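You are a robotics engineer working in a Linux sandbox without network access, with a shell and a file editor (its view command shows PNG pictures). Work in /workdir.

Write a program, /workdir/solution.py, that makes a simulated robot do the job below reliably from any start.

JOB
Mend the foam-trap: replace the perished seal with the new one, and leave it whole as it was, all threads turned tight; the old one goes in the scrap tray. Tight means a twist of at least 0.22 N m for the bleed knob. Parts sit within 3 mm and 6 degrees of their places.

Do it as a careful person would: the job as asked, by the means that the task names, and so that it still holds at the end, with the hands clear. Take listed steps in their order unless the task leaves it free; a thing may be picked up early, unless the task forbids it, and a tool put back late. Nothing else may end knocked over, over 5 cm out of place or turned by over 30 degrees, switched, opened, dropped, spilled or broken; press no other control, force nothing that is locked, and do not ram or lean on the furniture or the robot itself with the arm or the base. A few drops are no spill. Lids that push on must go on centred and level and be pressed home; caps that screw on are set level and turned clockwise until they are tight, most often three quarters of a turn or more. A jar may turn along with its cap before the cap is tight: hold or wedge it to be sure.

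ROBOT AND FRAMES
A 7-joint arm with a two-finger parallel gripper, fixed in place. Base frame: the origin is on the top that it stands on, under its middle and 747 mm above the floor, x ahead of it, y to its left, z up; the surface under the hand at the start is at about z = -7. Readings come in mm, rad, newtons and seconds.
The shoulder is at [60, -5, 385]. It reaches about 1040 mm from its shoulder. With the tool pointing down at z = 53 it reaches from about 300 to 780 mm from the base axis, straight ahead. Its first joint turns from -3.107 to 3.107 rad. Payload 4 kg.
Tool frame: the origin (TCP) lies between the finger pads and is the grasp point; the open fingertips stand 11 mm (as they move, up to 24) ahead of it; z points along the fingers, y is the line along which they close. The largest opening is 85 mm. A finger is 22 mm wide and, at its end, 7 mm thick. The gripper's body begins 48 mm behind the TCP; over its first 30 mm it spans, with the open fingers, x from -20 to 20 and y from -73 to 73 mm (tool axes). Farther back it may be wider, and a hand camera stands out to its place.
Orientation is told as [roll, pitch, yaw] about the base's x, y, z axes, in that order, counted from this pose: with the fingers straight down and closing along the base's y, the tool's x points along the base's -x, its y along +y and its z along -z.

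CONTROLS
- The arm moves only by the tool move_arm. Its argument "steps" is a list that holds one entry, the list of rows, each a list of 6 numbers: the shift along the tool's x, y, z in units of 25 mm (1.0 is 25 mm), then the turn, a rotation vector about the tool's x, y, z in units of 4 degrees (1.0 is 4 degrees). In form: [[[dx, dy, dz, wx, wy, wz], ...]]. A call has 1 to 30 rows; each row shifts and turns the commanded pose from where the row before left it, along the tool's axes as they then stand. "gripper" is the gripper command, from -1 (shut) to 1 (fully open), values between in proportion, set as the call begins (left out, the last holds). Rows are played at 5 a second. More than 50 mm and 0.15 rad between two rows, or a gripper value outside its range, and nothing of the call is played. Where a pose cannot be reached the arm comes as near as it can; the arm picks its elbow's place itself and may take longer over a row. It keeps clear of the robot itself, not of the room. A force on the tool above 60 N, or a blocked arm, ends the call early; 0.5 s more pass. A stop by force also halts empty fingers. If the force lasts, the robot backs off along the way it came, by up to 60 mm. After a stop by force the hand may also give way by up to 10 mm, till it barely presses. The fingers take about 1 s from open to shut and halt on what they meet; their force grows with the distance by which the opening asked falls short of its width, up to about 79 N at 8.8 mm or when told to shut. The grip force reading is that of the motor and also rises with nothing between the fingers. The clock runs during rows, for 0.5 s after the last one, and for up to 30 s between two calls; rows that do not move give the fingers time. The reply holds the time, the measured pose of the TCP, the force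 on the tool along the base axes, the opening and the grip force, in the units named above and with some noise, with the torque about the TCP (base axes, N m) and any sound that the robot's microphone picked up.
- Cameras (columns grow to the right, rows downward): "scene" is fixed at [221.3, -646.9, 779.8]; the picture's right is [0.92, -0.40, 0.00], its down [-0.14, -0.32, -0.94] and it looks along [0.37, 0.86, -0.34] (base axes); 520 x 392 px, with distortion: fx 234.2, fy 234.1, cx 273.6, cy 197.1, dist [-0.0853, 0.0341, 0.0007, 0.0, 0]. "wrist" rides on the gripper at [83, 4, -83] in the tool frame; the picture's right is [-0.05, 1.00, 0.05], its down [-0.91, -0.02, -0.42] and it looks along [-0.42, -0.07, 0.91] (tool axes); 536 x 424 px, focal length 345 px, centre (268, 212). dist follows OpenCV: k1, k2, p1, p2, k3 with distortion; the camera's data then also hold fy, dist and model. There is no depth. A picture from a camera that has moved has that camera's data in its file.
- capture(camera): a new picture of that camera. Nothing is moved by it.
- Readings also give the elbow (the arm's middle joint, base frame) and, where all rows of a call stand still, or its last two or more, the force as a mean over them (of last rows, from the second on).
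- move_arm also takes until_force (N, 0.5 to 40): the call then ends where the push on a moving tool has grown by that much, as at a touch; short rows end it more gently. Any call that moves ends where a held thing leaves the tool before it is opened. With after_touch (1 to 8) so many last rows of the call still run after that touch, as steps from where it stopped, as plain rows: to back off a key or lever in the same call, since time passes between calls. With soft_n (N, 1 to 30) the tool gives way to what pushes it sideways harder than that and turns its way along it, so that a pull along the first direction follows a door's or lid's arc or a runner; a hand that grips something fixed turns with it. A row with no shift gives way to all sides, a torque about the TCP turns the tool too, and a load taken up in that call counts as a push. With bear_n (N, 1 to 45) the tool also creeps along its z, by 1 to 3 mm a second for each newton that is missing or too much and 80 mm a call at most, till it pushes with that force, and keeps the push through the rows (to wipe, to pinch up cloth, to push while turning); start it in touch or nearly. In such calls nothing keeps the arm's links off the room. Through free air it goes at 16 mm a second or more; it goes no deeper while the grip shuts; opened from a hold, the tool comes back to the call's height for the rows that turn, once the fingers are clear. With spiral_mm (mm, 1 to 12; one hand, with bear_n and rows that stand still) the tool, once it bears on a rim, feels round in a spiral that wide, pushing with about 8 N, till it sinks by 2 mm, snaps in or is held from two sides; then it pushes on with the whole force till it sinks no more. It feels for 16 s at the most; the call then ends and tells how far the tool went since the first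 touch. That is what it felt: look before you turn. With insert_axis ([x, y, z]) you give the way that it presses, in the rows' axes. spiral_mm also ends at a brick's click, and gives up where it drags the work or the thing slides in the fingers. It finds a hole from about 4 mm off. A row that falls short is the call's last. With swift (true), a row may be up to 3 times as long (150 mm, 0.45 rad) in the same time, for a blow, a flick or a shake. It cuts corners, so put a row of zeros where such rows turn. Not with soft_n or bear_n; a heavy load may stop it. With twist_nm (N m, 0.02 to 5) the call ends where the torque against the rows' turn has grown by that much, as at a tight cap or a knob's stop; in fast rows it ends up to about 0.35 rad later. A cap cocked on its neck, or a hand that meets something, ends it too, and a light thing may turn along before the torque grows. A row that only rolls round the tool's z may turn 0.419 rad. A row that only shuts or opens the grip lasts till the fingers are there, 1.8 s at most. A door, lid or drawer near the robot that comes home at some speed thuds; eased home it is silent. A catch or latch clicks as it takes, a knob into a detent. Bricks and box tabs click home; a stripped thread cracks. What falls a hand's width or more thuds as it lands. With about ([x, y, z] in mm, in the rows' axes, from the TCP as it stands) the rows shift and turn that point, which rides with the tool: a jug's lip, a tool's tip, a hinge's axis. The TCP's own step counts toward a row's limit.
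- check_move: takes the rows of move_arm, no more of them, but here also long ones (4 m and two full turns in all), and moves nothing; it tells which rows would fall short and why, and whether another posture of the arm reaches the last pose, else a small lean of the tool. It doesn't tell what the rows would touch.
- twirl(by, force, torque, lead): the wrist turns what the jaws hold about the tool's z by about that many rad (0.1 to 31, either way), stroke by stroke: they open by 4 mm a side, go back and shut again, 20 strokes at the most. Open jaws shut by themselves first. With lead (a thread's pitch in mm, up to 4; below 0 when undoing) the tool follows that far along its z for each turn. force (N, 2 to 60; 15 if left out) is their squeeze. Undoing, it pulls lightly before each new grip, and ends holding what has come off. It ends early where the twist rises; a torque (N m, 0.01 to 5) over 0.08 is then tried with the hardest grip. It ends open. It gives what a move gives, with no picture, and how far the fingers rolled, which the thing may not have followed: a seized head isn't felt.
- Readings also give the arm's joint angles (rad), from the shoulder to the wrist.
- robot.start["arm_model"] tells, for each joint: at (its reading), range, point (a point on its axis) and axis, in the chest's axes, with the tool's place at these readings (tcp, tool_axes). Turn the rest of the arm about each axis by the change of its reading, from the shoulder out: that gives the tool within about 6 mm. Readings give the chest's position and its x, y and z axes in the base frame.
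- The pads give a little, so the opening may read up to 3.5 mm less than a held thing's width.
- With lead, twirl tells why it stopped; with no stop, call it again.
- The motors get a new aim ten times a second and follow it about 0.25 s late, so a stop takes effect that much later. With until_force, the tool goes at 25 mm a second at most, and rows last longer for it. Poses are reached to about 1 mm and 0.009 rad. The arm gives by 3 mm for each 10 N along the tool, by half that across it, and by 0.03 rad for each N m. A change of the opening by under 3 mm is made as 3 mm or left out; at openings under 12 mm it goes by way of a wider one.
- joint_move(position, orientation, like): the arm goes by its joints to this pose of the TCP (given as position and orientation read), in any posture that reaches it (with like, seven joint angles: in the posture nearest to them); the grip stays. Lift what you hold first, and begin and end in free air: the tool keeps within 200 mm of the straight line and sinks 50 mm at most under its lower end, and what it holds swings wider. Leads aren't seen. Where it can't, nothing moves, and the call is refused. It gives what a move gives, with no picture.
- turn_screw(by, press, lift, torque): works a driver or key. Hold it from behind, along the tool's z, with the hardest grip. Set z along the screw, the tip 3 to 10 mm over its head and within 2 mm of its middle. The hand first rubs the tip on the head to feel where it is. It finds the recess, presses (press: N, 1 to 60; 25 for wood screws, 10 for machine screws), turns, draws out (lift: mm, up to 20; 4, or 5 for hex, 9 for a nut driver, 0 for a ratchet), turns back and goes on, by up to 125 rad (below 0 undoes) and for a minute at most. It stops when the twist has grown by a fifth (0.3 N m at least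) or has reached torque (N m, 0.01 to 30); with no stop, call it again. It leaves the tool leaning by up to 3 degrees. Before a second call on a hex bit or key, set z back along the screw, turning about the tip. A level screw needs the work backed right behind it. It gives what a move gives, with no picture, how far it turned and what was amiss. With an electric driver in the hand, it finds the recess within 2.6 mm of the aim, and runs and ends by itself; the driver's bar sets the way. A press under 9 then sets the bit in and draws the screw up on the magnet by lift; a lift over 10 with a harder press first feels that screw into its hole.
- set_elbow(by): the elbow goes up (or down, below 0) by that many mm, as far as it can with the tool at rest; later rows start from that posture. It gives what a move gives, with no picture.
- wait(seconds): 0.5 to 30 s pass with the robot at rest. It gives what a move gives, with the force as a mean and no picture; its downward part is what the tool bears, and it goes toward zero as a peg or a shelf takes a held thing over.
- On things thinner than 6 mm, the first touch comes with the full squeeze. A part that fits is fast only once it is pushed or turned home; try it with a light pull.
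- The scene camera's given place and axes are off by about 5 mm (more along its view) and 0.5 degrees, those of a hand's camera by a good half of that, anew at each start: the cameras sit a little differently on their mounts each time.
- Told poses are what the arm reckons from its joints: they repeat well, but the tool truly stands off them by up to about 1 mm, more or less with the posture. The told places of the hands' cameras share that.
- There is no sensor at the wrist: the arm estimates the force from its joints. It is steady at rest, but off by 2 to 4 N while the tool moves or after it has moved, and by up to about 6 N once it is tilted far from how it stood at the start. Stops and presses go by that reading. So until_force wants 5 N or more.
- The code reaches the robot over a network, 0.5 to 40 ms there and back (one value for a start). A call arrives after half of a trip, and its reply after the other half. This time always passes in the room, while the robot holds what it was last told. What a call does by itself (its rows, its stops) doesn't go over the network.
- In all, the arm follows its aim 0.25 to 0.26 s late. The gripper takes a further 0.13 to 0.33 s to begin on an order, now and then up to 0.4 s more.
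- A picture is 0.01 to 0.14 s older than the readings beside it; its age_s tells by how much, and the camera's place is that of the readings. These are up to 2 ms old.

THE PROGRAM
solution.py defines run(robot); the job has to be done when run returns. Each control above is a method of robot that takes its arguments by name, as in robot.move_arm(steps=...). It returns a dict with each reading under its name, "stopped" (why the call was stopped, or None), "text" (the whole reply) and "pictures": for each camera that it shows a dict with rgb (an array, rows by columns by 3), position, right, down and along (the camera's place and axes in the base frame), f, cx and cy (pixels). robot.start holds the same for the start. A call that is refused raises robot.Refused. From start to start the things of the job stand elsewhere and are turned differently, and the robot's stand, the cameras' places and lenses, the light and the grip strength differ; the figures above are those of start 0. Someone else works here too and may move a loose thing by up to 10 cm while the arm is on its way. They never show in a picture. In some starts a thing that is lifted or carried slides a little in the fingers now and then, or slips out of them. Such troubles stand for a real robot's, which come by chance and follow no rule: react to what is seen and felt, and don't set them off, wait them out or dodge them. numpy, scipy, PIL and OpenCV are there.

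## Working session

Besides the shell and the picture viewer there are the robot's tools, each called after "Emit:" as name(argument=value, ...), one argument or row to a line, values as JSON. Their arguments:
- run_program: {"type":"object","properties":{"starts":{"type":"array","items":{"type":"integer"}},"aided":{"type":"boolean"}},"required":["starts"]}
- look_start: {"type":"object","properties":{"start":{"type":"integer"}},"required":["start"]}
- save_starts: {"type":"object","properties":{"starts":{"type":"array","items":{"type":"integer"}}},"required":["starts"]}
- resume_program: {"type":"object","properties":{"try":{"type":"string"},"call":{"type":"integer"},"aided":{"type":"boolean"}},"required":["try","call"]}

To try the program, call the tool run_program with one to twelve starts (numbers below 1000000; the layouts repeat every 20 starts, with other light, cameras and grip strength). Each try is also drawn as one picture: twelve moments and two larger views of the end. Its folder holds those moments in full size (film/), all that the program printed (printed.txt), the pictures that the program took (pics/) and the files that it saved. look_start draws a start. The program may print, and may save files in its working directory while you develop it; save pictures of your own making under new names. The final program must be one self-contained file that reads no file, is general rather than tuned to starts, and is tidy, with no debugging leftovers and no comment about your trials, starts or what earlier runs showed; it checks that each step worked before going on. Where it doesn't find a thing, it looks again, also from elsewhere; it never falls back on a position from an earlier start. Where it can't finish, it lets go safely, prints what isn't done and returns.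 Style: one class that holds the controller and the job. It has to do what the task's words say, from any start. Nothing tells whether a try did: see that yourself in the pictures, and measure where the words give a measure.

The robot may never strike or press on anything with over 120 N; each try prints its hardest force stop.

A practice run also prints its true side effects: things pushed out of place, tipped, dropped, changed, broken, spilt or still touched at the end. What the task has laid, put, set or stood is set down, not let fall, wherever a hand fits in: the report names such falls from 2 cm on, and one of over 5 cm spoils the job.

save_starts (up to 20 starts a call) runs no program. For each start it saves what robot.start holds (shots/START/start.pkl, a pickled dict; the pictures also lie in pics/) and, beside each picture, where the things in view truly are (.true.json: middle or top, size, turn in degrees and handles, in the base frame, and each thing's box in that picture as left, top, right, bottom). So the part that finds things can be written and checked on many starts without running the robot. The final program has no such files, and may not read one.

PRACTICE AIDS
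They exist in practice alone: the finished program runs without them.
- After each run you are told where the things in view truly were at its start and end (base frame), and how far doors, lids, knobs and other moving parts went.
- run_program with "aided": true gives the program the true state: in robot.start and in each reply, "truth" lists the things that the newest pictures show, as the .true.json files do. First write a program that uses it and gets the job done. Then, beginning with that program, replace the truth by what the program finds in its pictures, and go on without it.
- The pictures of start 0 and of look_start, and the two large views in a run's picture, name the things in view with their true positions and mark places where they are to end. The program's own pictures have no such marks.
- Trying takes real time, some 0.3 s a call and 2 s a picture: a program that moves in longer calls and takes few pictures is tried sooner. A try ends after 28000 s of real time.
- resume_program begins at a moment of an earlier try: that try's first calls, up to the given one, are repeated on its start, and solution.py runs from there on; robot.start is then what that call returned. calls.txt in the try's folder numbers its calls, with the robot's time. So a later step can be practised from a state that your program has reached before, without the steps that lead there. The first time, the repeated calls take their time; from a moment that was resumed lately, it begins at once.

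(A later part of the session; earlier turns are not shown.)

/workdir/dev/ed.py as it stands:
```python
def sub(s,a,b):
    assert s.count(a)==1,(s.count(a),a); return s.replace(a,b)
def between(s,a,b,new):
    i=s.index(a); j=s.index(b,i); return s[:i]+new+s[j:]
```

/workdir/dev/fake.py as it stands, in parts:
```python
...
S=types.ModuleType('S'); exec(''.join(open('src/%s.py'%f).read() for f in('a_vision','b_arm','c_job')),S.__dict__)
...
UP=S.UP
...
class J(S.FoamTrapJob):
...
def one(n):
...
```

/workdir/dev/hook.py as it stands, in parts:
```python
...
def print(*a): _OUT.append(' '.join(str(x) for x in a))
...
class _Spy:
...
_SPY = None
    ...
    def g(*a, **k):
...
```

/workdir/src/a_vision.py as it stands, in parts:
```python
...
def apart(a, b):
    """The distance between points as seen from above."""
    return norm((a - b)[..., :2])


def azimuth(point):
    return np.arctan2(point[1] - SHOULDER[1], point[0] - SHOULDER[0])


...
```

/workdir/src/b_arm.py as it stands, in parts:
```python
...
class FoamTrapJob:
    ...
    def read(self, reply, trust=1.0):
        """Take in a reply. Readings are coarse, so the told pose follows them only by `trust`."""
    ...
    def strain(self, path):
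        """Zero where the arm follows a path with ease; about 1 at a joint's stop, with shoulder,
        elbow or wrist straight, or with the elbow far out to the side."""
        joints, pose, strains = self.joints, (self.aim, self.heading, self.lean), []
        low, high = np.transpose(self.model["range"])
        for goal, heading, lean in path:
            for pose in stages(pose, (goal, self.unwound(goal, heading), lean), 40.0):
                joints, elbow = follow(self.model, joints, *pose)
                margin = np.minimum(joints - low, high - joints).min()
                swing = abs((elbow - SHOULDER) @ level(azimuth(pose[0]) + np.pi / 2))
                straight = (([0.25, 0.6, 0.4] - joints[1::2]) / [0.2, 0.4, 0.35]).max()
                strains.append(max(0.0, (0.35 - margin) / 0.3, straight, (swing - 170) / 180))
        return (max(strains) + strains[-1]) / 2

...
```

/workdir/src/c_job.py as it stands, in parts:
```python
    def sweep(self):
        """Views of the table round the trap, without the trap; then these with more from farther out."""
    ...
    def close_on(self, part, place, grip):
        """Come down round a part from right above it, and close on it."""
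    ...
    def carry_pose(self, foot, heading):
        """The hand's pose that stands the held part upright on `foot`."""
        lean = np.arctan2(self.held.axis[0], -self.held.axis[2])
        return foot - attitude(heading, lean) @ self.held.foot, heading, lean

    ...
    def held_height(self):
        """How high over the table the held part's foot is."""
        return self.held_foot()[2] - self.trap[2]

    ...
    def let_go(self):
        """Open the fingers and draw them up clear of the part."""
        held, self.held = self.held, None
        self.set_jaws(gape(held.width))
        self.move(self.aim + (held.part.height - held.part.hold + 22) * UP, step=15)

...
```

```bash
cd /workdir && cat src/c_job.py
```

```text
    def sweep(self):
        """Views of the table round the trap, without the trap; then these with more from farther out."""
        body, views = np.vstack([circle(self.trap, 60), circle(self.trap + 200 * UP, 34)]), []
        self.set_jaws(85)
        for lean, sides in ((LEAN, (1.75, 0, -1.75)), (LEAN + 0.35, (-2.3, -1.4, -0.6, 0.6, 1.4, 2.3))):
            for side in sides:
                views.append(self.look_down(self.trap + 150 * level(azimuth(self.trap) + side), side, lean=lean))
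                hide(views[-1], body)
            yield views

    def chart(self, views):
        """Add to the map whatever room on the table these views show."""
        cells = grid(self.trap, MAP_REACH, CELL)
        known = (apart(cells, self.trap) < 115) | (tray_gap(cells, self.tray.middle, self.tray.turn) < 25)
        for thing in self.loose.values():
            known |= apart(cells, thing.place) < np.hypot(thing.part.radius, thing.part.height / 2) + 17
        seen = bare_votes(views, cells, self.wood)[1] > 0.5
        known |= ndimage.binary_fill_holes(seen) & ~seen
        clutter = ndimage.binary_opening(clutter_map(views, cells, self.wood) & ~known, np.ones((3, 3)))
        self.room = np.maximum(self.room, ndimage.distance_transform_edt(~clutter) * CELL)

    def survey(self):
        """Find the tray and the new seal, and map the rest of the table."""
        for views in self.sweep():
            self.wood = table_chroma(views, self.trap)
            if self.spot_tray(views, self.trap, 480) and self.spot(NEW_SEAL, views, self.trap, 480, [UP]):
                self.chart(views)
                return
        raise RuntimeError("the new seal or the scrap tray was not found")

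    def spot_tray(self, views, near, reach):
        tray = find_tray(views, near, reach, self.trap, self.wood)
        if tray.score > 0.33:
            self.tray = tray
        return tray.score > 0.33

    def spot(self, part, views, near, reach, axes, least_match=0.38):
        """Look for a part at rest on the table or in the tray, and note its place if it is there.

        Where the place is all but known the outline is enough; a wider search wants the colour too.
        """
        places = grid(at_height(near, self.trap[2]), reach, 3.0 if reach > 150 else 1.4).reshape(-1, 3)
        places[:, 2] += TRAY.floor * (tray_gap(places, self.tray.middle, self.tray.turn) < 0)
        wide = reach > 20
        if wide:
            taken = [thing.place for thing in self.loose.values() if thing.part is not part]
            for other in taken + self.duds + [self.trap]:
                places = places[apart(places, other) > 30]
            if np.any(self.room):
                fringe = circle(0, 26) if part in VIVID else np.zeros(3)
                places = places[self.room_at(places[:, None] + fringe).max(1) > 8]
            places = places[stands_out(part, views, places, self.wood)]
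        thing = find_part(part, views, places, axes, self.wood, 0.3 * wide)
        found = thing.score > 0.12 and thing.match > least_match
        if found:
            self.loose[part.name] = thing
        return found

    def spot_again(self, thing):
        """Look for a part close to where it was, first as it stood and then in any other way."""
        part, views = thing.part, [self.look()]
        if not thing.fallen and any(self.spot(part, views, thing.place, reach, [UP], 0.42) for reach in (8, 120)):
            return True
        return self.spot(part, views, thing.place, 120, resting_axes(part), 0.35)

    def spot_on_rod(self, part, view, play=0.3, least_match=0.25):
        """How far over its seat a part is seen on the rod; None if it is not there."""
        feet = self.trap + np.outer(part.seat + np.arange(-3, 14, 0.5), UP)
        foot, _ = likeliest(part, [view], feet, UP, self.wood, 0.0)
        fit = fit_part(part, [view], foot, UP, shifts(play, play, 4))
        coloured = part is TUBE or colour_share(part, [view], fit.foot, UP, self.wood) > 0.2
        return fit.foot[2] - self.trap[2] - part.seat if coloured and fit.match > least_match else None

    def search(self, part):
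        """Find a part again that is not where it was: on the rod, or anywhere on the table."""
        self.loose.pop(part.name, None)
        if part in self.stack:
            self.stack.remove(part)
        self.set_jaws(85)
        if self.spot_on_rod(part, self.look_down(self.trap, 1.2, 320), 2.0, 0.4) is not None:
            self.stack.append(part)
            return
        for views in self.sweep():
            self.spot_tray(views, self.tray.middle, 150)
            self.chart(views)
            if self.spot(part, views, self.trap, 560, resting_axes(part)):
                self.chart(views)
                return
        raise RuntimeError(f"the {part.name} is lost")

    # ------------------------------------------------------------ keeping clear

    def room_at(self, points):
        return sample(self.room, ((points - self.trap)[..., 1::-1] + MAP_REACH) / CELL)

    def balls(self, position, heading, lean, opening):
        """The hand at a pose, and what it holds, as balls in the base frame."""
        balls = hand_balls(opening)
        if self.held:
            radius = self.held.part.radius
            balls = np.vstack([balls, np.append(self.held.foot + radius * self.held.axis, radius)])
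        return np.column_stack([position + balls[:, :3] @ attitude(heading, lean).T, balls[:, 3]])

    def gaps(self, balls, target=None):
        """How far each ball is beside and above each thing: first the clutter, then the known
        things other than a part that is reached for."""
        middles = balls[..., :3]
        things = [(self.room_at(middles), CLUTTER_HEIGHT),
                  (np.abs(tray_gap(middles, self.tray.middle, self.tray.turn)), TRAY.height)]
        tiers = BODY + [(part.radius, part.seat + part.height) for part in self.stack]
        things += [(apart(middles, self.trap) - radius, top) for radius, top in tiers]
        things += [(apart(middles, thing.place) - thing.part.radius, thing.part.height)
                   for thing in self.loose.values() if thing.part is not target]
        rise = middles[..., 2] - self.trap[2]
        return np.array([(beside, rise - top) for beside, top in things]).swapaxes(0, 1) - balls[..., 3]

    def awkwardness(self, part, pose, width, entry):
        """How cramped the hand is at a pose and how strained the arm, coming from `entry` above."""
        position, heading, lean = pose
        gaps = self.gaps(self.balls(*pose, gape(width)), part)
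        gap = gaps[0, 0].min()
        if apart(position, self.trap) > 25:
            gap = min(gap, gaps.max(0).min() + 10)
        if abs(lean) < 0.2:
            turn = 0.3 * abs(wrap(heading - azimuth(position)))
        else:
            turn = 0.08 * abs(self.unwound(position, heading) - self.heading)
        effort = self.strain(self.route(position + entry * UP, heading, lean) + [pose])
        return effort + turn + (max(0.0, 30 - gap) / 22) ** 2

    def best_grip(self, part, place, axis, entry):
        if axis[2] > 0.5:
            grips = [upright_grip(part, azimuth(place) + side) for side in SIDES]
        else:
            grips = righting_grips(part, axis)
        return min(grips, key=lambda grip: grip.up[2] + self.awkwardness(
            part, (place + grip.tcp, grip.heading, grip.lean), grip.width, entry))

    def best_heading(self, foot, entry):
        """The heading with which to bring the held part down on `foot`."""
        return min(azimuth(foot) + SIDES, key=lambda heading: self.awkwardness(
            self.held.part, self.carry_pose(foot, heading), self.held.width, entry))

    def free_spot(self):
        """A place near the trap, in easy reach, with room all round."""
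        spots = grid(self.trap, 320, 10)
        gaps = [self.room_at(spots) - 130, apart(spots, self.trap) - 175,
                tray_gap(spots, self.tray.middle, self.tray.turn) - 90]
        gaps += [apart(spots, thing.place) - 115 for thing in self.loose.values()]
        merit = (np.minimum(gaps, 0).sum(0) - np.maximum(np.abs(apart(spots, SHOULDER) - 520) - 90, 0)
                 - (apart(spots, self.trap) / 110) ** 4)
        return spots.reshape(-1, 3)[merit.argmax()]

    def route(self, goal, heading, lean):
        """The corners of a path over what is in the way: a low one, unless the arm would strain."""
        places = np.linspace(at_height(self.aim, 0), at_height(goal, 0), 25)
        poses = list(zip(places, np.linspace(self.heading, self.unwound(goal, heading), 25),
                         np.linspace(self.lean, lean, 25)))
        beside, above = self.gaps(np.array([self.balls(*pose, self.opening) for pose in poses]))
        heights = np.maximum(np.linspace(self.aim[2], goal[2], 25), ((beside < 12) * (12 - above)).max((0, 2)))
        if not self.held:
            heights[:] = heights.max()
        corners = [0]
        while corners[-1] < 24:
            ahead = np.arange(corners[-1] + 1, 25)
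            slopes = (heights[ahead] - heights[corners[-1]] - 4) / (ahead - corners[-1])
            corners.append(ahead[slopes.argmax()])
        low = [(at_height(places[i], heights[i]), *poses[i][1:]) for i in corners]
        low = low[int(heights[0] == self.aim[2]):] + [(goal, heading, lean)] * int(heights[-1] > goal[2])
        high = [(at_height(places[i], HIGH), *poses[i][1:]) for i in (0, 24)] + [(goal, heading, lean)]
        effort = self.strain(low)
        return high if effort > 0.7 and self.strain(high) < effort - 0.2 else low

    def travel(self, *pose):
        """Go to a pose clear of everything, feeling the way where the map leaves no room for the
        hand. If the arm falls short, it backs off, unfolds and goes once more."""
        cramped = self.gaps(self.balls(*pose, self.opening))[0, 0].min() < 0
        for _ in range(2):
            for corner in self.route(*pose):
                last = (self.aim, self.heading, self.lean)
                if not self.move(*corner, **({"until_force": 15} if cramped else {})):
                    break
            else:
                return
            self.move(*last)
            self.move(at_height(self.aim, max(self.aim[2], HIGH)))
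            self.unfold()
        raise RuntimeError("the arm does not reach where it has to")

    # ------------------------------------------------------------ taking a part

    def close_on(self, part, place, grip):
        """Come down round a part from right above it, and close on it."""
        self.move(place + grip.tcp, step=5.0, until_force=10)
        if (self.position - place - grip.tcp)[2] > 4:
            raise InterruptedError("the fingers met something on their way to it")
        self.set_jaws(grip.width - part.squeeze)
        if self.grip_force < 16:
            self.set_jaws(grip.width - part.squeeze - 3)
        self.note_grip(part, place, grip)

    def note_grip(self, part, place, grip):
        if not self.grips(grip.width):
            raise InterruptedError("the fingers missed it")
        self.held = Record(part=part, width=grip.width, axis=unit(grip.up @ self.aim_axes * [1, 0, 1]),
                           foot=(place + grip.foot - self.aim) @ self.aim_axes * [1, 0, 1])

    def inspect_grip(self):
        """See how the held part sits, and tell whether it has slid or tipped between the pads.

        One picture tells a shift across the line of sight well, but depth and tip poorly: those
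        are taken from it only where the part has plainly moved.
        """
        part, views = self.held.part, [self.look()]
        foot, axis, sideways = self.held_foot(), self.axes @ self.held.axis, self.axes[:, 1]
        ray = unit(foot + part.height * axis - views[0].place)
        across = np.cross(sideways, ray)
        freedoms = np.array([[*2 * across, 0, 0, 0], [*sideways, 0, 0, 0], [*3 * ray, 0, 0, 0],
                             [0, 0, 0, *sideways / 40]])

        def guess(tip):
            tipped = Rotation.from_rotvec(tip * sideways).apply(axis)
            feet = grid(foot + (part.hold + 8) * (axis - tipped), 14, 0.8, across, ray)
            return (*likeliest(part, views, feet, tipped, self.wood, 0.0), tipped)

        fit = fit_part(part, views, guess(0.0)[0], axis, freedoms[:3])
        if fit.match < 0.5 or abs((fit.foot - foot) @ across) > 2:
            start, _, tipped = max(map(guess, np.radians(np.arange(-12, 13, 3))), key=lambda found: found[1])
            other = fit_part(part, views, start, tipped, freedoms)
            if other.match > fit.match + 0.2:
                fit = other
        if fit.match < 0.3:
            return False
        slide, tip = (fit.foot - foot) @ across, norm(fit.axis - axis)
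        if abs(slide) < 2 and tip < 0.07:
            fit.foot, fit.axis = foot + slide * across, axis
        self.held.foot = (fit.foot - self.position) @ self.axes * [1, 0, 1]
        self.held.axis = unit(fit.axis @ self.axes * [1, 0, 1])
        return abs(slide) > 1.2 or tip > 0.07

    def carry_pose(self, foot, heading):
        """The hand's pose that stands the held part upright on `foot`."""
        lean = np.arctan2(self.held.axis[0], -self.held.axis[2])
        return foot - attitude(heading, lean) @ self.held.foot, heading, lean

    def held_foot(self):
        return self.position + self.axes @ self.held.foot

    def held_height(self):
        """How high over the table the held part's foot is."""
        return self.held_foot()[2] - self.trap[2]

    def reach_knob(self, grip):
        """Set the open fingers round the knob; tells how far over its seat that is seen."""
        rise = self.spot_on_rod(KNOB, self.look())
        if rise is None:
            raise InterruptedError("it is not on the rod")
        self.move(self.trap + (KNOB.seat + rise) * UP + grip.tcp, grip.heading, 0.0, step=15)
        return rise

    def unscrew(self, grip):
        """Turn the knob till it comes off its thread."""
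        for _ in range(9):
            self.reach_knob(grip)
            if "come off" in self.read(self.robot.twirl(by=-20, force=50, torque=1.5, lead=-THREAD.pitch)):
                self.note_grip(KNOB, self.position - grip.tcp, grip)
                return
        raise RuntimeError("the bleed knob does not come off")

    def take_off(self, part):
        """Draw the topmost part off the rod."""
        place, entry = self.trap + part.seat * UP, ROD_TOP + 25 - part.seat - part.hold
        self.set_jaws(gape(2 * part.radius))
        grip = self.best_grip(part, place, UP, entry)
        self.travel(place + grip.tcp + entry * UP, grip.heading, grip.lean)
        if part is KNOB:
            self.unscrew(grip)
        else:
            self.close_on(part, place, grip)
        if not self.move(self.aim + (ROD_TOP + 20 - self.held_height()) * UP, step=10):
            raise InterruptedError("it sticks on the rod")
        self.stack.remove(part)

    def pick_up(self, part):
        """Take a part from the table, once a look from right above finds it under the fingers.
        One that has fallen over is first turned and set down again until it stands."""
        for _ in range(12):
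            thing = self.loose[part.name]
            entry = 22 + (max(part.height, 2 * part.radius) if thing.fallen else part.height - part.hold)
            grip = self.best_grip(part, thing.place, thing.axis, entry)
            self.set_jaws(gape(grip.width))
            self.travel(thing.place + grip.tcp + entry * UP, grip.heading, grip.lean)
            if not self.spot_again(thing):
                self.duds.append(thing.place)
                self.search(part)
                continue
            seen = self.loose[part.name]
            if apart(seen.place, thing.place) < 6 and norm(seen.axis - thing.axis) < 0.15:
                self.move(seen.place + grip.tcp + (entry - 12) * UP)
                self.close_on(part, seen.place, grip)
                del self.loose[part.name], self.duds[:]
                if seen.axis[2] > 0.5:
                    self.move(self.aim + 30 * UP, step=15)
                    return
                self.move(self.aim + 70 * UP, step=15)
                self.park(part)
        raise RuntimeError(f"the {part.name} could not be picked up")

    # ------------------------------------------------------------ putting a part

    def let_go(self):
        """Open the fingers and draw them up clear of the part."""
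        held, self.held = self.held, None
        self.set_jaws(gape(held.width))
        self.move(self.aim + (held.part.height - held.part.hold + 22) * UP, step=15)

    def set_down(self, part, place, heading):
        """Lower the held part till it stands, let go, and see that it stays."""
        self.move(*self.carry_pose(place + 18 * UP, heading), step=10)
        if self.move(self.aim - 28 * UP, step=2.5, until_force=6) or (self.held_foot() - place)[2] > 14:
            raise InterruptedError("it found no footing")
        self.let_go()
        if not self.spot_again(Record(part=part, place=place, fallen=False)):
            raise InterruptedError("it did not stay where it was put")

    def park(self, part):
        place = self.free_spot()
        heading = self.best_heading(place, 35)
        self.travel(*self.carry_pose(place + 35 * UP, heading))
        self.set_down(part, place, heading)

    def set_aside(self):
        """Lift the held part clear of wherever it is, and park it."""
        part = self.held.part
        self.move(self.aim + (ROD_TOP + 20 - self.held_height()) * UP, step=10)
        if part in self.stack:
            self.stack.remove(part)
        self.park(part)

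    def scrap(self, part):
        """Lay a part in the tray, once a look from right above finds the tray under it."""
        for _ in range(4):
            place = self.tray.middle + TRAY.floor * UP
            heading = self.best_heading(place, 45)
            for above in (45, 150):
                self.travel(*self.carry_pose(place + above * UP, heading))
                if self.spot_tray([self.look()], place, 130):
                    break
            else:
                break
            if apart(self.tray.middle, place) < 10:
                self.set_down(part, place, heading)
                return
        self.tray.score = 0.0
        raise InterruptedError("the scrap tray is not where it was")

    def slide_down(self, rest):
        """Lower the held part over the rod's tip and along it; tell whether it stops at `rest`."""
        for depth, step, force in ((ROD_TOP - 9, 2.0, 9), (rest + 10, 5.0, 16), (rest - 12, 2.0, 12)):
            way = depth - self.held_height()
            if way < -1 and not self.move(self.aim + way * UP, step=step, until_force=force):
                return self.held_height() < rest + self.held.part.slack
        return False

    def thread_bites(self):
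        """Start the held knob on its thread, and tell by a light pull whether that has taken."""
        foot, heading = self.aim + self.aim_axes @ self.held.foot, self.heading
        self.move(*self.carry_pose(foot, heading - 1.0))
        if not self.move(self.aim + 7 * UP, step=1.5, until_force=10):
            return True
        self.move(*self.carry_pose(foot + 3 * UP, heading))
        return False

    def fit(self, part):
        """Thread a part onto the rod and down to its seat, feeling round wherever it catches."""
        rest = part.seat + (THREAD.length if part is KNOB else 0)
        heading = self.best_heading(self.trap + rest * UP, ROD_TOP + 20 - rest)
        self.travel(*self.carry_pose(self.trap + (ROD_TOP + 20) * UP, heading))
        self.inspect_grip()
        self.move(*self.carry_pose(self.trap + (ROD_TOP + 6) * UP, heading), step=6)
        caught, nudges = np.inf, []
        while not (self.slide_down(rest) and (part is not KNOB or self.thread_bites())):
            afresh = self.held_height() < caught - 4
            if afresh:
                caught = self.held_height()
                nudges = list(np.diff([np.zeros(3), *circle(0, 1.1, 6), *circle(0, 2.2, 11)], axis=0))
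            self.move(self.aim + 4 * UP)
            if afresh and self.inspect_grip():
                self.move(*self.carry_pose(self.trap + self.held_height() * UP, heading))
            elif nudges:
                self.move(self.aim + nudges.pop(0))
            else:
                raise InterruptedError("it does not go down to its seat")
        self.let_go()
        self.stack.append(part)
        seen = fit_part(part, [self.look()], self.trap + rest * UP, UP, shifts(1.5, 1.5, 0.3))
        self.move(at_height(self.aim, max(self.aim[2], self.trap[2] + ROD_TOP + 45)), step=20)
        if seen.match < 0.25:
            raise InterruptedError("it is not seen on its seat")

    def tighten(self):
        """Turn the knob down till it takes the twist and is seen to sit on the top plate."""
        grip, stop = upright_grip(KNOB, azimuth(self.trap)), ""
        for _ in range(9):
            if self.reach_knob(grip) < 2.5 and "rose to the torque" in stop:
                self.set_jaws(gape(grip.width))
                return
            stop = self.read(self.robot.twirl(by=20, force=30, torque=TIGHT, lead=THREAD.pitch))
        raise InterruptedError("it does not turn tight")

    def screw_on(self, part):
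        self.fit(part)
        self.tighten()

    # ------------------------------------------------------------ the job

    def transfer(self, part, put):
        """Take a part and put it somewhere; after a setback, find it and start afresh."""
        aside = False
        for _ in range(8):
            try:
                if aside:
                    self.set_aside()
                if not (self.tray.score or any(self.spot_tray(views, self.trap, 480) for views in self.sweep())):
                    raise RuntimeError("the scrap tray is lost")
                (self.take_off if part in self.stack else self.pick_up)(part)
                put(part)
                return
            except InterruptedError as setback:
                print(f"The {part.name}: {setback}; trying again.")
                aside = self.held is not None
                if not aside:
                    self.search(part)
        raise RuntimeError(f"the {part.name} could not be put in its place")

    def mend(self):
        """Do the whole job; where that fails, let go safely and tell what is left."""
        steps = [(part, self.park, "taken off") for part in (KNOB, PLATE, TUBE, FLOAT)]
        steps += [(OLD_SEAL, self.scrap, "put in the scrap tray")]
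        steps += [(part, self.fit, "fitted") for part in (NEW_SEAL, FLOAT, TUBE, PLATE)]
        steps += [(KNOB, self.screw_on, "screwed tight")]
        try:
            self.find_trap()
            self.calibrate()
            self.survey()
            while steps:
                self.transfer(*steps[0][:2])
                steps.pop(0)
            print("The foam-trap is mended.")
        except (RuntimeError, self.robot.Refused) as trouble:
            print(f"Stopped: {trouble}.")
            print("Not done:", ", ".join(f"{part.name} {result}" for part, _, result in steps))
        self.withdraw()

    def withdraw(self):
        """Set down what the fingers still hold, and take the hand up out of the way."""
        with suppress(InterruptedError, RuntimeError):
            if self.held:
                self.set_aside()
        with suppress(InterruptedError):
            if self.held:
                self.move(self.aim - (self.held_height() + 10) * UP, step=4.0, until_force=8)
                self.let_go()
        self.move(at_height(self.aim, max(self.aim[2], HIGH)))


def run(robot):
    FoamTrapJob(robot).mend()
```

```bash
cd /workdir && for f in dev/build.sh dev/fake.py dev/snap.py dev/exp1.py dev/main2.py dev/util.py dev/t12.py dev/ed.py dev/tr.sh dev/sum.py; do echo "#### $f"; cat $f; done; ls dev
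```

```text
#### dev/build.sh
cd /workdir; cat src/a_vision.py src/b_arm.py src/c_job.py dev/hook.py dev/${1:-main2}.py > solution.py; python -c "import solution"; python -m pyflakes solution.py 2>/dev/null | grep -v redefin
true
#### dev/fake.py
# kinematic dry run of the job on all layouts
import sys,json,glob,pickle,time; sys.path.insert(0,'/workdir/dev')
import numpy as np
from ik import fk,ik
from scipy.spatial.transform import Rotation
import types
S=types.ModuleType('S'); exec(''.join(open('src/%s.py'%f).read() for f in('a_vision','b_arm','c_job')),S.__dict__)
from multiprocessing import Pool
UP=S.UP
class Fake:
    Refused=ZeroDivisionError
    def __init__(s,start): s.q=np.array(start['joint angles']); s.w=85; s.p,s.R=fk(s.q)[:2]; s.rec=[]; s.start={**start,**s.reply()}; s.tag=''; s.short=0; s.t=0
    def reply(s,stop=None):
        p,R,ps,_=fk(s.q)
        return {'position':p,'orientation':Rotation.from_matrix(R@S.FINGERS_DOWN).as_euler('xyz'),'gripper_width':s.w,'finger_force':30,'joint angles':s.q,'stopped':stop}
    def move_arm(s,steps,gripper=None,**k):
        if gripper is not None: s.w=(gripper+1)*42.5
        s.t+=0.5
        for r in steps[0]:
            r=np.array(r); s.p=s.p+s.R@r[:3]*25; s.R=s.R@Rotation.from_rotvec(r[3:]*4,degrees=True).as_matrix(); s.t+=0.2
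            s.q=ik(s.q,s.p,s.R); p,R,ps,_=fk(s.q)
            s.rec.append((s.tag,abs((ps[3]-S.SHOULDER)@S.level(S.azimuth(p)+np.pi/2)),ps[3][2],s.q[5],s.q[3],abs(s.q[6]),p[2]*(s.job.held is not None)))
            if np.linalg.norm(p-s.p)>4 or np.abs(R-s.R).max()>0.05: s.p,s.R=p,R; s.short+=1; return s.reply('short')
        return s.reply()
    def joint_move(s,position,orientation,like):
        s.p=np.array(position); s.R=Rotation.from_euler('xyz',orientation).as_matrix()@S.FINGERS_DOWN; s.q=ik(np.array(like),s.p,s.R,it=30); return s.reply()
def layout(n):
    T={}
    for f in glob.glob(f'shots/{n}/**/*.true.json',recursive=True):
        j=json.load(open(f))
        for t in (j if isinstance(j,list) else j.get('things',j)): T[t['name']]=t
    return T
class J(S.FoamTrapJob):
    def look(s): return None
    def grips(s,p): return True
    def spot(s,*a): return True
    def spot_tray(s,*a): return True
    def inspect_grip(s): return False
    def spot_on_rod(s,*a): return 0.0
    def unscrew(s,h): s.grip(S.KNOB,s.trap+179.5*UP,h)
    def tighten(s): pass
    def thread_bites(s): return True
    def slide_down(s,rest): s.move(s.aim+(rest-s.held_height())*UP); return True
    def set_down(s,part,foot,heading):
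        s.move(*s.carry_pose(foot,heading)); s.loose[part.name]=S.Record(part=part,foot=foot,axis=UP); s.let_go()
    def best_heading(s,part,foot,*a):
        t=time.time(); h=super().best_heading(part,foot,*a); s.robot.tag=part.name; s.dt=max(s.dt,time.time()-t)
        if part.lean or abs(h-S.azimuth(foot))>0.3: s.sides.append('%s%.0f:%.1f'%(part.name[0],S.apart(foot,S.SHOULDER)/10,h-S.azimuth(foot)))
        return h
S.fit_part=lambda *a:S.Record(match=1)
def one(n):
    T=layout(n%20); r=Fake(pickle.load(open(f'shots/{n%20}/start.pkl','rb'))); j=r.job=J(r); j.sides=[]; j.dt=0
    j.trap=np.array(T['bleed knob']['centre'])-183*UP; t=T['scrap tray']
    j.tray=S.Record(middle=S.at_height(t.get('centre',t.get('top')),j.trap[2]),turn=np.radians(t.get('turn',t.get('yaw',0))),score=1)
    f=np.array(T['seal']['centre'])-6*UP; j.loose['new seal']=S.Record(part=S.NEW_SEAL,foot=f,axis=UP)
    if n>=20:
        g=np.random.default_rng(n)
        for _ in range(99):
            m=j.tray.middle+g.uniform(0,80)*S.level(g.uniform(0,7)); f2=f+g.uniform(0,100)*S.level(g.uniform(0,7))
            if S.apart(m,j.trap)>180 and S.apart(f2,j.trap)>125 and S.tray_gap(f2,m,j.tray.turn)>35: j.tray.middle=m; j.loose['new seal'].foot=f2; break
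    j.room=np.full((301,301),300.0)
    for d in glob.glob('runs/*/snap.pkl'):
        sn=pickle.load(open(d,'rb'))
        if int(d.split('start')[1].split('/')[0])%20==n%20 and sn: j.room=pickle.loads(sn[max(sn)])['room'].astype(float)
    j.unfold(); r.tag='cal'; o=S.azimuth(j.trap)
    for side in(0.7,-0.7): j.look_down(j.trap+50*S.level(o+2*side),side,360)
    for h,side,lean in ((230,-.8,0),(230,-2.3,0),(230,-1.6,S.LEAN),(300,-2.3,0),(300,.8,0),(230,2.3,0),(230,1.6,S.LEAN),(230,.8,0),(230,0,0)): j.move(j.trap+h*UP,o+side,lean)
    r.tag='survey'; next(j.sweep(j.trap,150))
    j.find_trap=j.calibrate=j.survey=lambda:None
    try: j.mend(); e=''
    except RuntimeError as x: e=str(x)
    a=np.array([x[1:] for x in r.rec]); tg=lambda i:r.rec[i][0][:3]
    return '%2d short%d lat%.0f(%s) ez%.0f q6 %.2f(%s) q4 %.2f-%.2f q7 %.1f zh%.0f t%.0f '%(n,r.short,a[:,0].max(),tg(a[:,0].argmax()),a[:,1].min(),a[:,2].min(),tg(a[:,2].argmin()),a[:,3].min(),a[:,3].max(),a[:,4].max(),a[:,5].max(),r.t)+' '.join(j.sides)+e+(' dt%.1f'%j.dt)*(n==0)
if __name__=='__main__':
    import re
    L=Pool(2).map(one,range(int(sys.argv[1])))
    for l in L:
        sh,lat,q6=[float(x) for x in re.search(r'short(\d+) lat(\d+).* q6 ([-\d.]+)',l).groups()]
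        if sh or lat>280 or q6<0.22 or len(sys.argv)>2: print(l)
    print('high',sum('zh380' in l for l in L),'of',len(L))
#### dev/snap.py
import sys,pickle,zlib,base64
d=pickle.load(open(sys.argv[1]+'/snap.pkl','rb'))
if len(sys.argv)<3: print(list(d))
else: open('solution.py','a').write('_BLOB=%r\n'%base64.b64encode(zlib.compress(d[int(sys.argv[2])],9)))
#### dev/exp1.py
def _main(job):
    keep={k:v for k,v in vars(job).items() if k in('aim','aim_axes','position','axes','opening','heading','lean')}
    _restore(job,_BLOB); vars(job).update(keep)
    job.held.axis=UP@job.axes
    def pull(tag):
        z=job.position[2]; f=job.force[2]
        ok=job.move(job.aim+7*UP,step=1.5,until_force=10); z1=job.position[2]; f1=job.force[2]
        if ok: job.move(job.aim-12*UP,step=2,until_force=9)
        print(tag,'z %.1f F %.1f -> free %s z %.1f F %.1f -> %.1f %.1f'%(z,f,ok,z1,f1,job.position[2],job.force[2]))
    pull('none')
    for press,a in ((0,0.5),(0,1.2),(1,0.5),(1,1.2)):
        h=job.heading; foot=job.aim+job.aim_axes@job.held.foot
        job.move(*job.carry_pose(foot-press*UP,h-a)); pull('press %s turn %s'%(press,a))
        if job.heading-azimuth(job.aim)<-1.5:
            job.set_jaws(45); job.move(job.aim,azimuth(job.aim)+1.0); job.set_jaws(25.5)
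FoamTrapJob.grips=lambda s,p:True
#### dev/main2.py
def _main(job):
    job.mend()
#### dev/util.py
import sys,pickle,json,time,glob; sys.path.insert(0,'src')
from a_vision import *
np.set_printoptions(precision=2,suppress=True,linewidth=200)
def crop(rgb,view,part,foot,axis=UP,size=400,text='',margin=25):
    pts,t,vis=outline(part,foot,axis,view.place,72)
    px=project(view,pts); c=(px.min(0)+px.max(0))/2; half=(px.max(0)-px.min(0)).max()/2+margin
    s=size/2/half
    M=np.array([[s,0,size/2-s*c[0]],[0,s,size/2-s*c[1]]])
    im=rgb[...,::-1].copy(); im[view.open<0.5,0]=np.minimum(im[view.open<0.5,0].astype(int)+50,255)
    o=cv2.warpAffine(im,M,(size,size),flags=cv2.INTER_CUBIC)
    for p in (px[vis]-c)*s+size/2: cv2.circle(o,tuple((p*16).round().astype(int)),10,(255,255,0),-1,cv2.LINE_AA,4)
    cv2.putText(o,text,(3,14),0,0.45,(0,0,0),3); cv2.putText(o,text,(3,14),0,0.45,(255,255,255),1)
    return o
def sheet(ims,cols,out='dev/t.png'):
    ims=list(ims)
    while len(ims)%cols: ims.append(ims[0]*0)
    cv2.imwrite(out,np.vstack([np.hstack(ims[i:i+cols]) for i in range(0,len(ims),cols)]))
NAMES={'bleed knob':KNOB,'top plate':PLATE,'sight tube':TUBE,'float':FLOAT,'seal':NEW_SEAL,'perished seal':OLD_SEAL}
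def load(run):
    log=pickle.load(open(f'{run}/log.pkl','rb'))
    for e in log: e['pic']['rgb']=cv2.imdecode(e['pic']['rgb'],1)
    return log
def view_of(e,shift=None,turn=None):
    v=make_view(e['pic']); v.rgb=e['pic']['rgb']
    if e['cam']=='wrist':
        v.place+=e['axes']@(e['shift'] if shift is None else shift)
        v.axes=Rotation.from_rotvec(e['axes']@(e['turn'] if turn is None else turn)).apply(v.axes)
        hide_fingers(v,e['position'],e['axes'],e['opening'])
    return v
def tfoot(e,part):
    return np.array(e['truth'][part.name.replace('new ','')]['centre'])-UP*part.height/2
#### dev/t12.py
from util import *
for a in sys.argv[1:]:
    run,n0,names=a.split(':'); es=[e for e in load('runs/'+run) if e['n']>=int(n0)][:3]; views=[view_of(e) for e in es]; e=es[-1]
    sn=pickle.load(open(f'runs/{run}/snap.pkl','rb')); room=pickle.loads(sn[min(sn)])['room'].astype(float)
    near=ndimage.maximum_filter(room,13)
    for c in names:
        part={'k':KNOB,'p':PLATE,'t':TUBE,'f':FLOAT,'n':NEW_SEAL,'o':OLD_SEAL}[c]; t0=time.time()
        pl=grid(e['trap'],500,3).reshape(-1,3); pl=pl[sample(near,((pl-e['trap'])[...,1::-1]+MAP_REACH)/CELL)>0]
        pl=pl[stands_out(part,views,pl,e['wood'])]
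        f=find_part(part,views,pl,resting_axes(part),e['wood'],0.3,2)
        t=e['truth'][part.name.replace('new ','')]
        print(run,part.name,len(pl),'%.0fs'%(time.time()-t0),f.place,f.axis,'m%.2f s%.2f'%(f.match,f.score),'TRUE',t['centre'],t['tilt'])
#### dev/ed.py
def sub(s,a,b):
    assert s.count(a)==1,(s.count(a),a); return s.replace(a,b)
def between(s,a,b,new):
    i=s.index(a); j=s.index(b,i); return s[:i]+new+s[j:]
#### dev/tr.sh
# usage: tr.sh run from to  (call numbers)
awk -v a=$2 -v b=$3 '{ if (match($0,/[#@][0-9]+/)) n=substr($0,RSTART+1,RLENGTH-1)+0; if (n>=a && n<=b) print }' $1/trace.txt | grep -v -e '-> None' -e best_heading -e free_spot | sed -e 's/^ *//' -e 's/ q \[[^]]*\]//' -e 's/move_arm //' -e 's/axis=\[0. 0. 1.\] //' -e 's/stopped in row/row/' -e 's/: the force on the tool changed.*//' -e 's/Mz [-0-9.]* //' -e 's/  */ /g' -e 's/, /,/g' | cut -c1-220
#### dev/sum.py
import sys,glob,re,numpy as np
np.set_printoptions(precision=1,suppress=True)
def arr(s): return np.array([float(x) for x in s.split()])
for run in sorted(sum([glob.glob('runs/%s*'%a) for a in sys.argv[1:]],[])):
    L=open(run+'/trace.txt').read().split('\n'); out=[]; n=0; low={}; pec=0
    for i,l in enumerate(L):
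        m=re.search(r'[#@](\d+)',l)
        if m: n=int(m[1])
        if l.startswith(('The','FAILED','Stopped')) and 'mended' not in l: out.append('\n  !!%d %s'%(n,l[:70]))
        if 'out of reach' in l: out.append('SHORT%d'%n)
        if 'heard' in l: out.append('HEARD%d:%s'%(n,l.split('heard')[1][3:20]))
        if 'STOP' in l and not re.search('changed by as much|come off|rose to the torque',l): out.append('STOP%d:%s'%(n,l.split('STOP')[1][:70]))
        if 'slide_down' in l:
            pec+=1
        m=re.search(r'@\d+ fit \((.*?)\)',l)
        if m: out.append('%s:%d'%(m[1].split()[-1],pec)); pec=0
        if re.search(r'@\d+ search',l): out.append('SEARCH%d'%n)
        m=re.search(r'fit_part \((.*?)\).*match=([\d.]+)',l)
        if m and not ('fit_part' in L[i-1] and n>30) and float(m[2])<0.38 and n>25: out.append('[%d %s %s]'%(n,m[1].split()[-1],m[2]))
        m=re.search(r'HELD \{part=(.*?) foot.*lean ([-\d.]+) base \[(.*?)\] +TRUE \[(.*?)\] tilt (\d+)',l)
        if m and 'TOOL' in l:
            tl=arr(l.split('TOOL [')[1][:-1])
            if 'note_grip' in L[i+1]: t0=tl
            elif np.abs(tl-t0).max()>1.9 and n>60: out.append('SLID%d%s'%(n,tl-t0)); t0=tl
        if m and 'fit_part' in L[i-1]:
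            d=arr(m[3])-arr(m[4])
            if np.abs(d).max()>2.2 or int(m[5])>1 or 'True' in L[i+1]: out.append('<%d %s err%s lean%s tilt%s>'%(n,m[1].split()[-1],d,m[2],m[5]))
    print(run[5:],*out)
base.py
build.sh
cam.py
ed.py
elb.py
exp1.py
fake.py
hook.py
ik.py
m_scene0.png
m_scene1.png
m_wrist0.png
m_wrist1.png
main1.py
main2.py
mont.py
moves.py
prof.py
qs.py
show.py
snap.py
src_v15
src_v18
sum.py
t.png
t1.py
t10.py
t11.py
t12.py
t2.png
t2.py
t3.png
t3.py
t4.py
t5.py
t6.py
t7.py
t8.py
t9.py
tile.py
tr.sh
util.py
```

```bash
cd /workdir && cat dev/hook.py; cat dev/show.py; ls runs | tr '\n' ' '; nproc
```

```text
# ---- development logging ----
import pickle as _pk, time as _time, builtins as _b
_OUT = []
def print(*a): _OUT.append(' '.join(str(x) for x in a))
np.set_printoptions(precision=2, suppress=True, linewidth=200)
class _Spy:
    def __init__(s, robot):
        s.r = robot; s.start = {'arm_model': None, **robot.start}; s.Refused = robot.Refused; s.last = robot.start; s.log = []; s.truth = {}; s.n = 0; s.job = None; s.ctx = []
        s.tr(robot.start)
    def tr(s, r):
        for t in r.get('truth', []):
            if 'centre' in t or t['name'] not in s.truth or 'top' in s.truth[t['name']]: s.truth[t['name']] = t
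    def __getattr__(s, name):
        def call(**k):
            s.n += 1
            r = getattr(s.r, name)(**k)
            if name == 'capture':
                s.tr(r); j = s.job
                p = dict(r['pictures'][k['camera']]); p['rgb'] = cv2.imencode('.png', np.asarray(p['rgb'], np.uint8))[1]
                s.log.append(dict(n=s.n, cam=k['camera'], pic=p, truth=dict(s.truth), ctx=list(s.ctx), position=j.position, axes=j.axes, opening=j.opening, aim=j.aim,
                                  shift=j.camera_shift, turn=j.camera_turn, wood=j.wood, trap=j.trap, held=j.held and j.held.part.name))
            elif 'position' in r:
                s.last = r
                skip = ('stopped','text','t','position','orientation','wrist_force','moment','gripper_width','finger_force','joint angles','elbow','chest position','chest axes','truth','pictures','mean force')
                ex = {a: b for a, b in r.items() if a not in skip and not a.startswith('joints allow') and not a.startswith('stopped in')}
                print('    #%d' % s.n, name, r['t'], r['position'], 'F', r['wrist_force'], 'Mz', r['moment'][2], 'w', r['gripper_width'], r['finger_force'], 'q', r['joint angles'], ('STOP ' + r['stopped'][:110]) if r['stopped'] else '', ('EX ' + str(ex)) if ex else '')
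            return r
        return call
def _fmt(x):
    if isinstance(x, Record):
        if hasattr(x, 'rims'): return x.name
        if hasattr(x, 'edges'): return 'view'
        return '{' + ' '.join('%s=%s' % (k, _fmt(v)) for k, v in vars(x).items() if k not in ('axes', 'ray')) + '}'
    if isinstance(x, (list, tuple)): return '(' + ','.join(_fmt(y) for y in x) + ')'
    if isinstance(x, np.ndarray) and x.size > 9: return 'arr'
    if isinstance(x, (float, np.floating)): return '%.2f' % x
    if callable(x): return ''
    return str(x)
_SPY = None
_SNAP = {}
def _restore(job, blob):
    import zlib, base64
    d = _pk.loads(zlib.decompress(base64.b64decode(blob))); P = {p.name: p for p in (KNOB, PLATE, TUBE, FLOAT, NEW_SEAL, OLD_SEAL)}
    d['room'] = d['room'].astype(float); d['stack'] = [P[p.name] for p in d['stack']]
    for t in list(d['loose'].values()) + ([d['held']] if d['held'] else []): t.part = P[t.part.name]
    vars(job).update(d)
def _true(a):
    for x in a:
        if isinstance(x, Record) and hasattr(x, 'rims'):
            t = _SPY.truth.get(x.name.replace('new ', ''))
            if t: return ' TRUE %s tilt %s' % (np.array(t['centre']) - [0, 0, x.height / 2], t['tilt'])
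    return ''
def _intool(j):
    t = _SPY.truth.get(j.held.part.name.replace('new ', ''))
    return 'TOOL %s' % ((np.array(t['centre']) - j.position) @ j.axes) if t else ''
def _traced(f, name):
    def g(*a, **k):
        args = [x for x in a if not isinstance(x, FoamTrapJob)]
        _SPY.ctx.append(name + ':' + ','.join(x.name for x in args if isinstance(x, Record) and hasattr(x, 'rims')))
        try: r = f(*a, **k)
        finally: _SPY.ctx.pop()
        if name in ('survey', 'transfer', 'pick_up', 'take_off', 'unscrew'): _SNAP[_SPY.n] = _pk.dumps({k: (v.astype(np.uint8 if v.max() < 256 else np.uint16) if k == 'room' else v) for k, v in vars(a[0]).items() if k != 'robot'})
        if name in ('inspect_grip', 'note_grip'): print('  ' * len(_SPY.ctx) + '@ HELD', _fmt(a[0].held), 'lean %.1f' % np.degrees(np.arctan2(a[0].held.axis[0], -a[0].held.axis[2])), 'base', a[0].position + a[0].axes @ a[0].held.foot, _true([a[0].held.part]), _intool(a[0]))
        if not (name == 'likeliest' and _SPY.ctx and _SPY.ctx[-1].startswith('inspect')): print('  ' * len(_SPY.ctx) + '@%d' % _SPY.n, name, _fmt([x for x in args if not isinstance(x, (list, np.ndarray))]), '->', _fmt(r), _true(args))
        return r
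    return g
for _n in ('likeliest', 'fit_part', 'find_tray'):
    globals()[_n] = _traced(globals()[_n], _n)
for _n, _f in list(vars(FoamTrapJob).items()):
    if callable(_f) and _n not in ('__init__', 'read', 'move', 'set_jaws', 'look', 'gaps', 'strain', 'route', 'held_foot', 'room_at', 'grips', 'carry_pose', 'held_height', 'travel', 'balls', 'look_down', 'unwound', 'sweep'):
        setattr(FoamTrapJob, _n, _traced(_f, _n))
def run(robot):
    global _SPY
    _SPY = _Spy(robot); job = _SPY.job = FoamTrapJob(_SPY); t0 = _time.time()
    try:
        _main(job)
    finally:
        _pk.dump(_SNAP, open('snap.pkl', 'wb'))
        _pk.dump(_SPY.log, open('log.pkl', 'wb'))
        open('trace.txt', 'w').write('\n'.join(_OUT) + '\n')
        _b.print('\n'.join(l for l in _OUT if not l.lstrip().startswith(('#', '@')))[-600:])
        _b.print('END real %.0f s, pics %d' % (_time.time() - t0, len(_SPY.log)), 'trap', job.trap, job.camera_shift, job.camera_turn * 1000)
from util import *
ims=[]
for a in sys.argv[2:]:
    run,ns=a.split(':'); log=load('runs/'+run)
    for n in ns.split(','):
        e=min(log,key=lambda e:abs(e['n']-int(n))); im=cv2.resize(e['pic']['rgb'][...,::-1],(536,424)).copy(); cv2.putText(im,'%s %d'%(run,e['n']),(3,14),0,0.5,(255,255,255),1); ims.append(im)
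sheet(ims,int(sys.argv[1]))
002_start19 003_start19 004_start0 005_start0 006_start0 007_start0 008_start0 009_start18 009_start4 010_start21 010_start22 010_start24 010_start25 010_start26 010_start28 010_start30 010_start32 010_start35 010_start39 011_start24 012_start21 012_start24 013_start21 013_start22 013_start25 014_start21 015_start22 015_start24 015_start26 015_start28 016_start28 017_start22 017_start26 017_start30 017_start32 017_start35 017_start39 018_start35 018_start40 018_start43 018_start47 018_start49 018_start51 018_start53 018_start54 018_start56 018_start57 018_start58 018_start61 2
```

```bash
cd /workdir && python - <<'E'
import sys; sys.path.insert(0,'dev')
from ed import *
s=open('dev/hook.py').read()
s=sub(s,"'unwound', 'sweep')","'unwound', 'sweep', 'awkwardness')")
s=sub(s,"for _n in ('likeliest', 'fit_part', 'find_tray'):","for _n in ('likeliest', 'fit_part', 'find_tray', 'find_part'):")
s=sub(s,"if not (name == 'likeliest' and _SPY.ctx and _SPY.ctx[-1].startswith('inspect')):","if not (_SPY.ctx and (_SPY.ctx[-1].startswith('find_part') or name == 'likeliest' and _SPY.ctx[-1].startswith('inspect'))):")
s=sub(s,"    vars(job).update(d)\n","""    for t in d['loose'].values():
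        if not hasattr(t, 'place'): t.place, t.fallen = t.foot, False
    if d['held'] and not hasattr(d['held'], 'width'): d['held'].width = 2 * d['held'].part.radius
    for k in ('aim', 'aim_axes', 'position', 'axes', 'opening', 'heading', 'lean', 'joints', 'grip_force'): d.pop(k, None)
    vars(job).update(d)
""")
open('dev/hook.py','w').write(s)
s=open('dev/fake.py').read()
s=between(s,"class J(","S.fit_part=","""class J(S.FoamTrapJob):
    def look(s): return None
    def grips(s,p): return True
    def spot(s,*a): return True
    def spot_tray(s,*a): return True
    def inspect_grip(s): return False
    def spot_on_rod(s,*a): return 0.0
    def unscrew(s,g): s.close_on(S.KNOB,s.trap+179.5*UP,g)
    def tighten(s): pass
    def thread_bites(s): return True
    def slide_down(s,rest): s.move(s.aim+(rest-s.held_height())*UP); return True
    def set_down(s,part,foot,heading):
        s.move(*s.carry_pose(foot,heading)); s.loose[part.name]=S.Record(part=part,place=foot,axis=UP,fallen=False); s.let_go()
    def move(s,*a,**k):
        if k.get('until_force')==15: s.sides.append('CRAMPED')
        return super().move(*a,**k)
    def note(s,part,foot,h,t):
        s.robot.tag=part.name; s.dt=max(s.dt,time.time()-t)
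        if part.lean or abs(h-S.azimuth(foot))>0.3: s.sides.append('%s%.0f:%.1f'%(part.name[0],S.apart(foot,S.SHOULDER)/10,h-S.azimuth(foot)))
    def best_heading(s,foot,*a):
        t=time.time(); h=super().best_heading(foot,*a); s.note(s.held.part,foot,h,t); return h
    def best_grip(s,part,foot,*a):
        t=time.time(); g=super().best_grip(part,foot,*a); s.note(part,foot,g.heading,t); return g
S.hide=lambda *a:None
S.print=lambda *a:None if 'mended' in a[0] else print(*a)
""")
s=s.replace("foot=f,axis=UP)","place=f,axis=UP,fallen=False)").replace("['new seal'].foot","['new seal'].place").replace("j.sweep(j.trap,150)","j.sweep()")
s=s.replace("if sh or lat>280","if sh or 'CRAMP' in l or lat>280")
open('dev/fake.py','w').write(s)
s=open('dev/t12.py').read(); s=s.replace("0.3,2)","0.3)"); open('dev/t12.py','w').write(s)
E
time python dev/fake.py 60
```

```text
11 short0 lat238(flo) ez447 q6 0.21(flo) q4 0.64-2.14 q7 2.6 zh380 t228 f49:2.0 f61:2.0 p49:2.0 p69:1.2 n55:1.2 n49:1.2 f61:-0.8 f49:0.5
21 short1 lat197(cal) ez460 q6 0.22(flo) q4 0.75-2.35 q7 2.8 zh380 t230 f44:1.5 f43:-1.2 p44:-0.5 p61:-1.8 n71:-1.2 n44:-0.2 f43:-1.5 f44:-2.5
42 short0 lat318(new) ez360 q6 0.13(new) q4 0.53-2.04 q7 2.3 zh293 t228 f45:1.8 f63:1.5 p45:2.0 p68:1.5 n46:-2.5 n45:-2.5 f63:-2.0 f45:-2.5
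46 short1 lat253(flo) ez538 q6 -0.79(flo) q4 1.36-2.40 q7 3.0 zh304 t229 f33:1.8 f43:1.0 p33:1.5 p52:1.5 n60:1.0 n33:1.5 f43:0.2 f33:1.5
50 short0 lat291(sig) ez371 q6 0.23(per) q4 0.66-2.06 q7 2.3 zh297 t222 f43:1.2 f56:1.8 p43:1.5 p78:-0.8 n56:-2.5 n43:-2.5 f56:-2.2 f43:-2.5
51 short0 lat218(new) ez480 q6 0.19(per) q4 1.06-2.13 q7 2.7 zh380 t235 f49:2.0 f43:-1.5 p49:-0.5 p70:0.5 n56:0.0 n49:-0.5 f43:-1.8 f49:-0.5
high 8 of 60
real	2m15.527s
user	4m12.433s
sys	0m0.602s
```

```bash
cd /workdir && cat > dev/f2.py <<'E'
import sys; sys.path.insert(0,'dev')
import fake, numpy as np
np.set_printoptions(precision=2,suppress=True,linewidth=200)
S=fake.S
om=fake.J.move
H=[]
def move(s,*a,**k):
    sh=s.robot.short; r=om(s,*a,**k)
    H.append('%s %s side %.2f lean %.2f q %s %s'%(s.robot.tag,s.position.round(),s.heading-S.azimuth(s.position),s.lean,s.joints,r))
    if s.robot.short>sh: print('\n'.join(H[-7:])); print('GOAL',a[0],a[1]-S.azimuth(a[0]) if len(a)>1 else '')
    return r
fake.J.move=move
for n in sys.argv[1:]: print(fake.one(int(n)))
E
python dev/f2.py 21 46; diff <(sed -n '/def best_heading/,/def free_spot/p' dev/src_v18/c_job.py) /dev/null
```

```text
new seal [442. 597.  53.] side -1.26 lean 0.49 q [ 1.13  1.34 -0.24  0.78  0.82  1.11 -1.84] True
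new seal [306. 385. 220.] side -0.34 lean 0.49 q [ 0.99  0.43 -0.2   2.21  1.39  0.31 -1.81] True
new seal [293. 365. 228.] side -0.25 lean 0.49 q [ 0.97  0.37 -0.2   2.29  1.47  0.25 -1.79] True
new seal [293. 366. 214.] side -0.25 lean 0.49 q [ 0.98  0.41 -0.18  2.31  1.69  0.25 -2.02] True
new seal [293. 365.  82.] side -0.25 lean 0.49 q [ 0.82  0.89 -0.42  2.35  2.42  0.7  -2.7 ] True
new seal [293. 366. 115.] side -0.25 lean 0.49 q [ 0.83  0.77 -0.4   2.35  2.34  0.6  -2.63] True
new seal [291. 370. 210.] side -0.27 lean 0.50 q [ 1.02  0.42 -0.13  2.31  1.86  0.22 -2.2 ] False
GOAL [293.04 365.5  226.  ] 
21 short1 lat197(cal) ez460 q6 0.22(flo) q4 0.75-2.35 q7 2.8 zh380 t230 f44:1.5 f43:-1.2 p44:-0.5 p61:-1.8 n71:-1.2 n44:-0.2 f43:-1.5 f44:-2.5
new seal [ 189. -309.  232.] side 1.52 lean 0.49 q [-1.64  0.45 -0.05  2.1  -0.58  0.87  2.37] True
new seal [ 189. -309.  218.] side 1.52 lean 0.49 q [-1.64  0.48 -0.06  2.11 -0.6   0.83  2.4 ] True
new seal [ 189. -309.   86.] side 1.52 lean 0.49 q [-1.73  0.84 -0.19  2.16 -0.79  0.46  2.7 ] True
new seal [ 189. -309.  119.] side 1.52 lean 0.49 q [-1.7   0.74 -0.14  2.16 -0.74  0.55  2.63] True
new seal [ 189. -308.  230.] side 1.52 lean 0.49 q [-1.63  0.45 -0.04  2.1  -0.59  0.87  2.38] True
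float [ -46. -409.  230.] side 0.25 lean 0.49 q [-1.82  0.34  0.17  2.33 -1.49  0.24  1.83] True
float [ -52. -411.  197.] side 0.27 lean 0.50 q [-1.77  0.44  0.24  2.37 -2.05  0.3   2.4 ] False
GOAL [ -46.01 -408.84   90.62] 0.2547819314750739
46 short1 lat253(flo) ez538 q6 -0.79(flo) q4 1.36-2.40 q7 3.0 zh304 t229 f33:1.8 f43:1.0 p33:1.5 p52:1.5 n60:1.0 n33:1.5 f43:0.2 f33:1.5
1,16d0
<     def best_heading(self, part, foot):
<         """The heading for a grip that leaves the hand most room and strains the arm least."""
<         on_rod = apart(foot, self.trap) < 1
<         entry = at_height(foot, self.trap[2] + (ROD_TOP + 15 if on_rod else 50))
< 
<         def cost(heading):
<             pose = (grip_pose(part, foot, heading), heading, part.lean)
<             balls = self.balls(*pose, gape(part))
<             gap = (self.room_at(balls[:, :3]) - balls[:, 3] if on_rod else self.gaps(balls, part).max(0)).min()
<             effort = self.strain(self.route(grip_pose(part, entry, heading), *pose[1:]) + [pose])
<             turn = 0.08 * abs(self.unwound(foot, heading) - self.heading) if part.lean else 0.3 * abs(heading - azimuth(foot))
<             return effort + turn + (max(0.0, 30 - gap) / 22) ** 2
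< 
<         return min(azimuth(foot) + np.linspace(-2.5, 2.5, 21), key=cost)
< 
<     def free_spot(self):
```

```bash
cd /workdir && sed -i 's|(\[0.25, 0.6, 0.4\] - joints\[1::2\]) / \[0.2, 0.4, 0.35\]|([0.25, 0.6, 0.55] - joints[1::2]) / [0.2, 0.4, 0.4]|' src/b_arm.py && time python dev/fake.py 100
```

```text
18 short1 lat235(new) ez456 q6 -0.37(new) q4 0.59-2.13 q7 2.7 zh298 t235 f61:-2.0 f53:-2.5 p61:-2.0 p40:-2.5 n49:0.5 n61:1.2 f53:2.0 f61:2.0
50 short0 lat290(sig) ez371 q6 0.25(per) q4 0.66-2.05 q7 2.4 zh297 t223 f43:1.5 f56:2.0 p43:1.8 p78:-0.8 n56:-2.5 n43:-2.5 f56:-2.2 f43:-2.5
75 short0 lat260(new) ez485 q6 -0.09(new) q4 0.88-2.35 q7 2.8 zh296 t238 f36:1.8 f61:1.8 p36:2.0 p58:1.2 n37:-2.5 n36:-1.0 f61:1.0 f36:1.8
84 short0 lat286(new) ez431 q6 0.40(sig) q4 1.06-2.27 q7 2.8 zh302 t229 b32:-0.8 f32:1.8 f48:2.5 p32:2.0 p58:1.0 n45:-2.5 n32:-2.5 f48:-2.5 f32:-2.5
high 11 of 100
real	3m40.286s
user	7m3.451s
sys	0m0.842s
```

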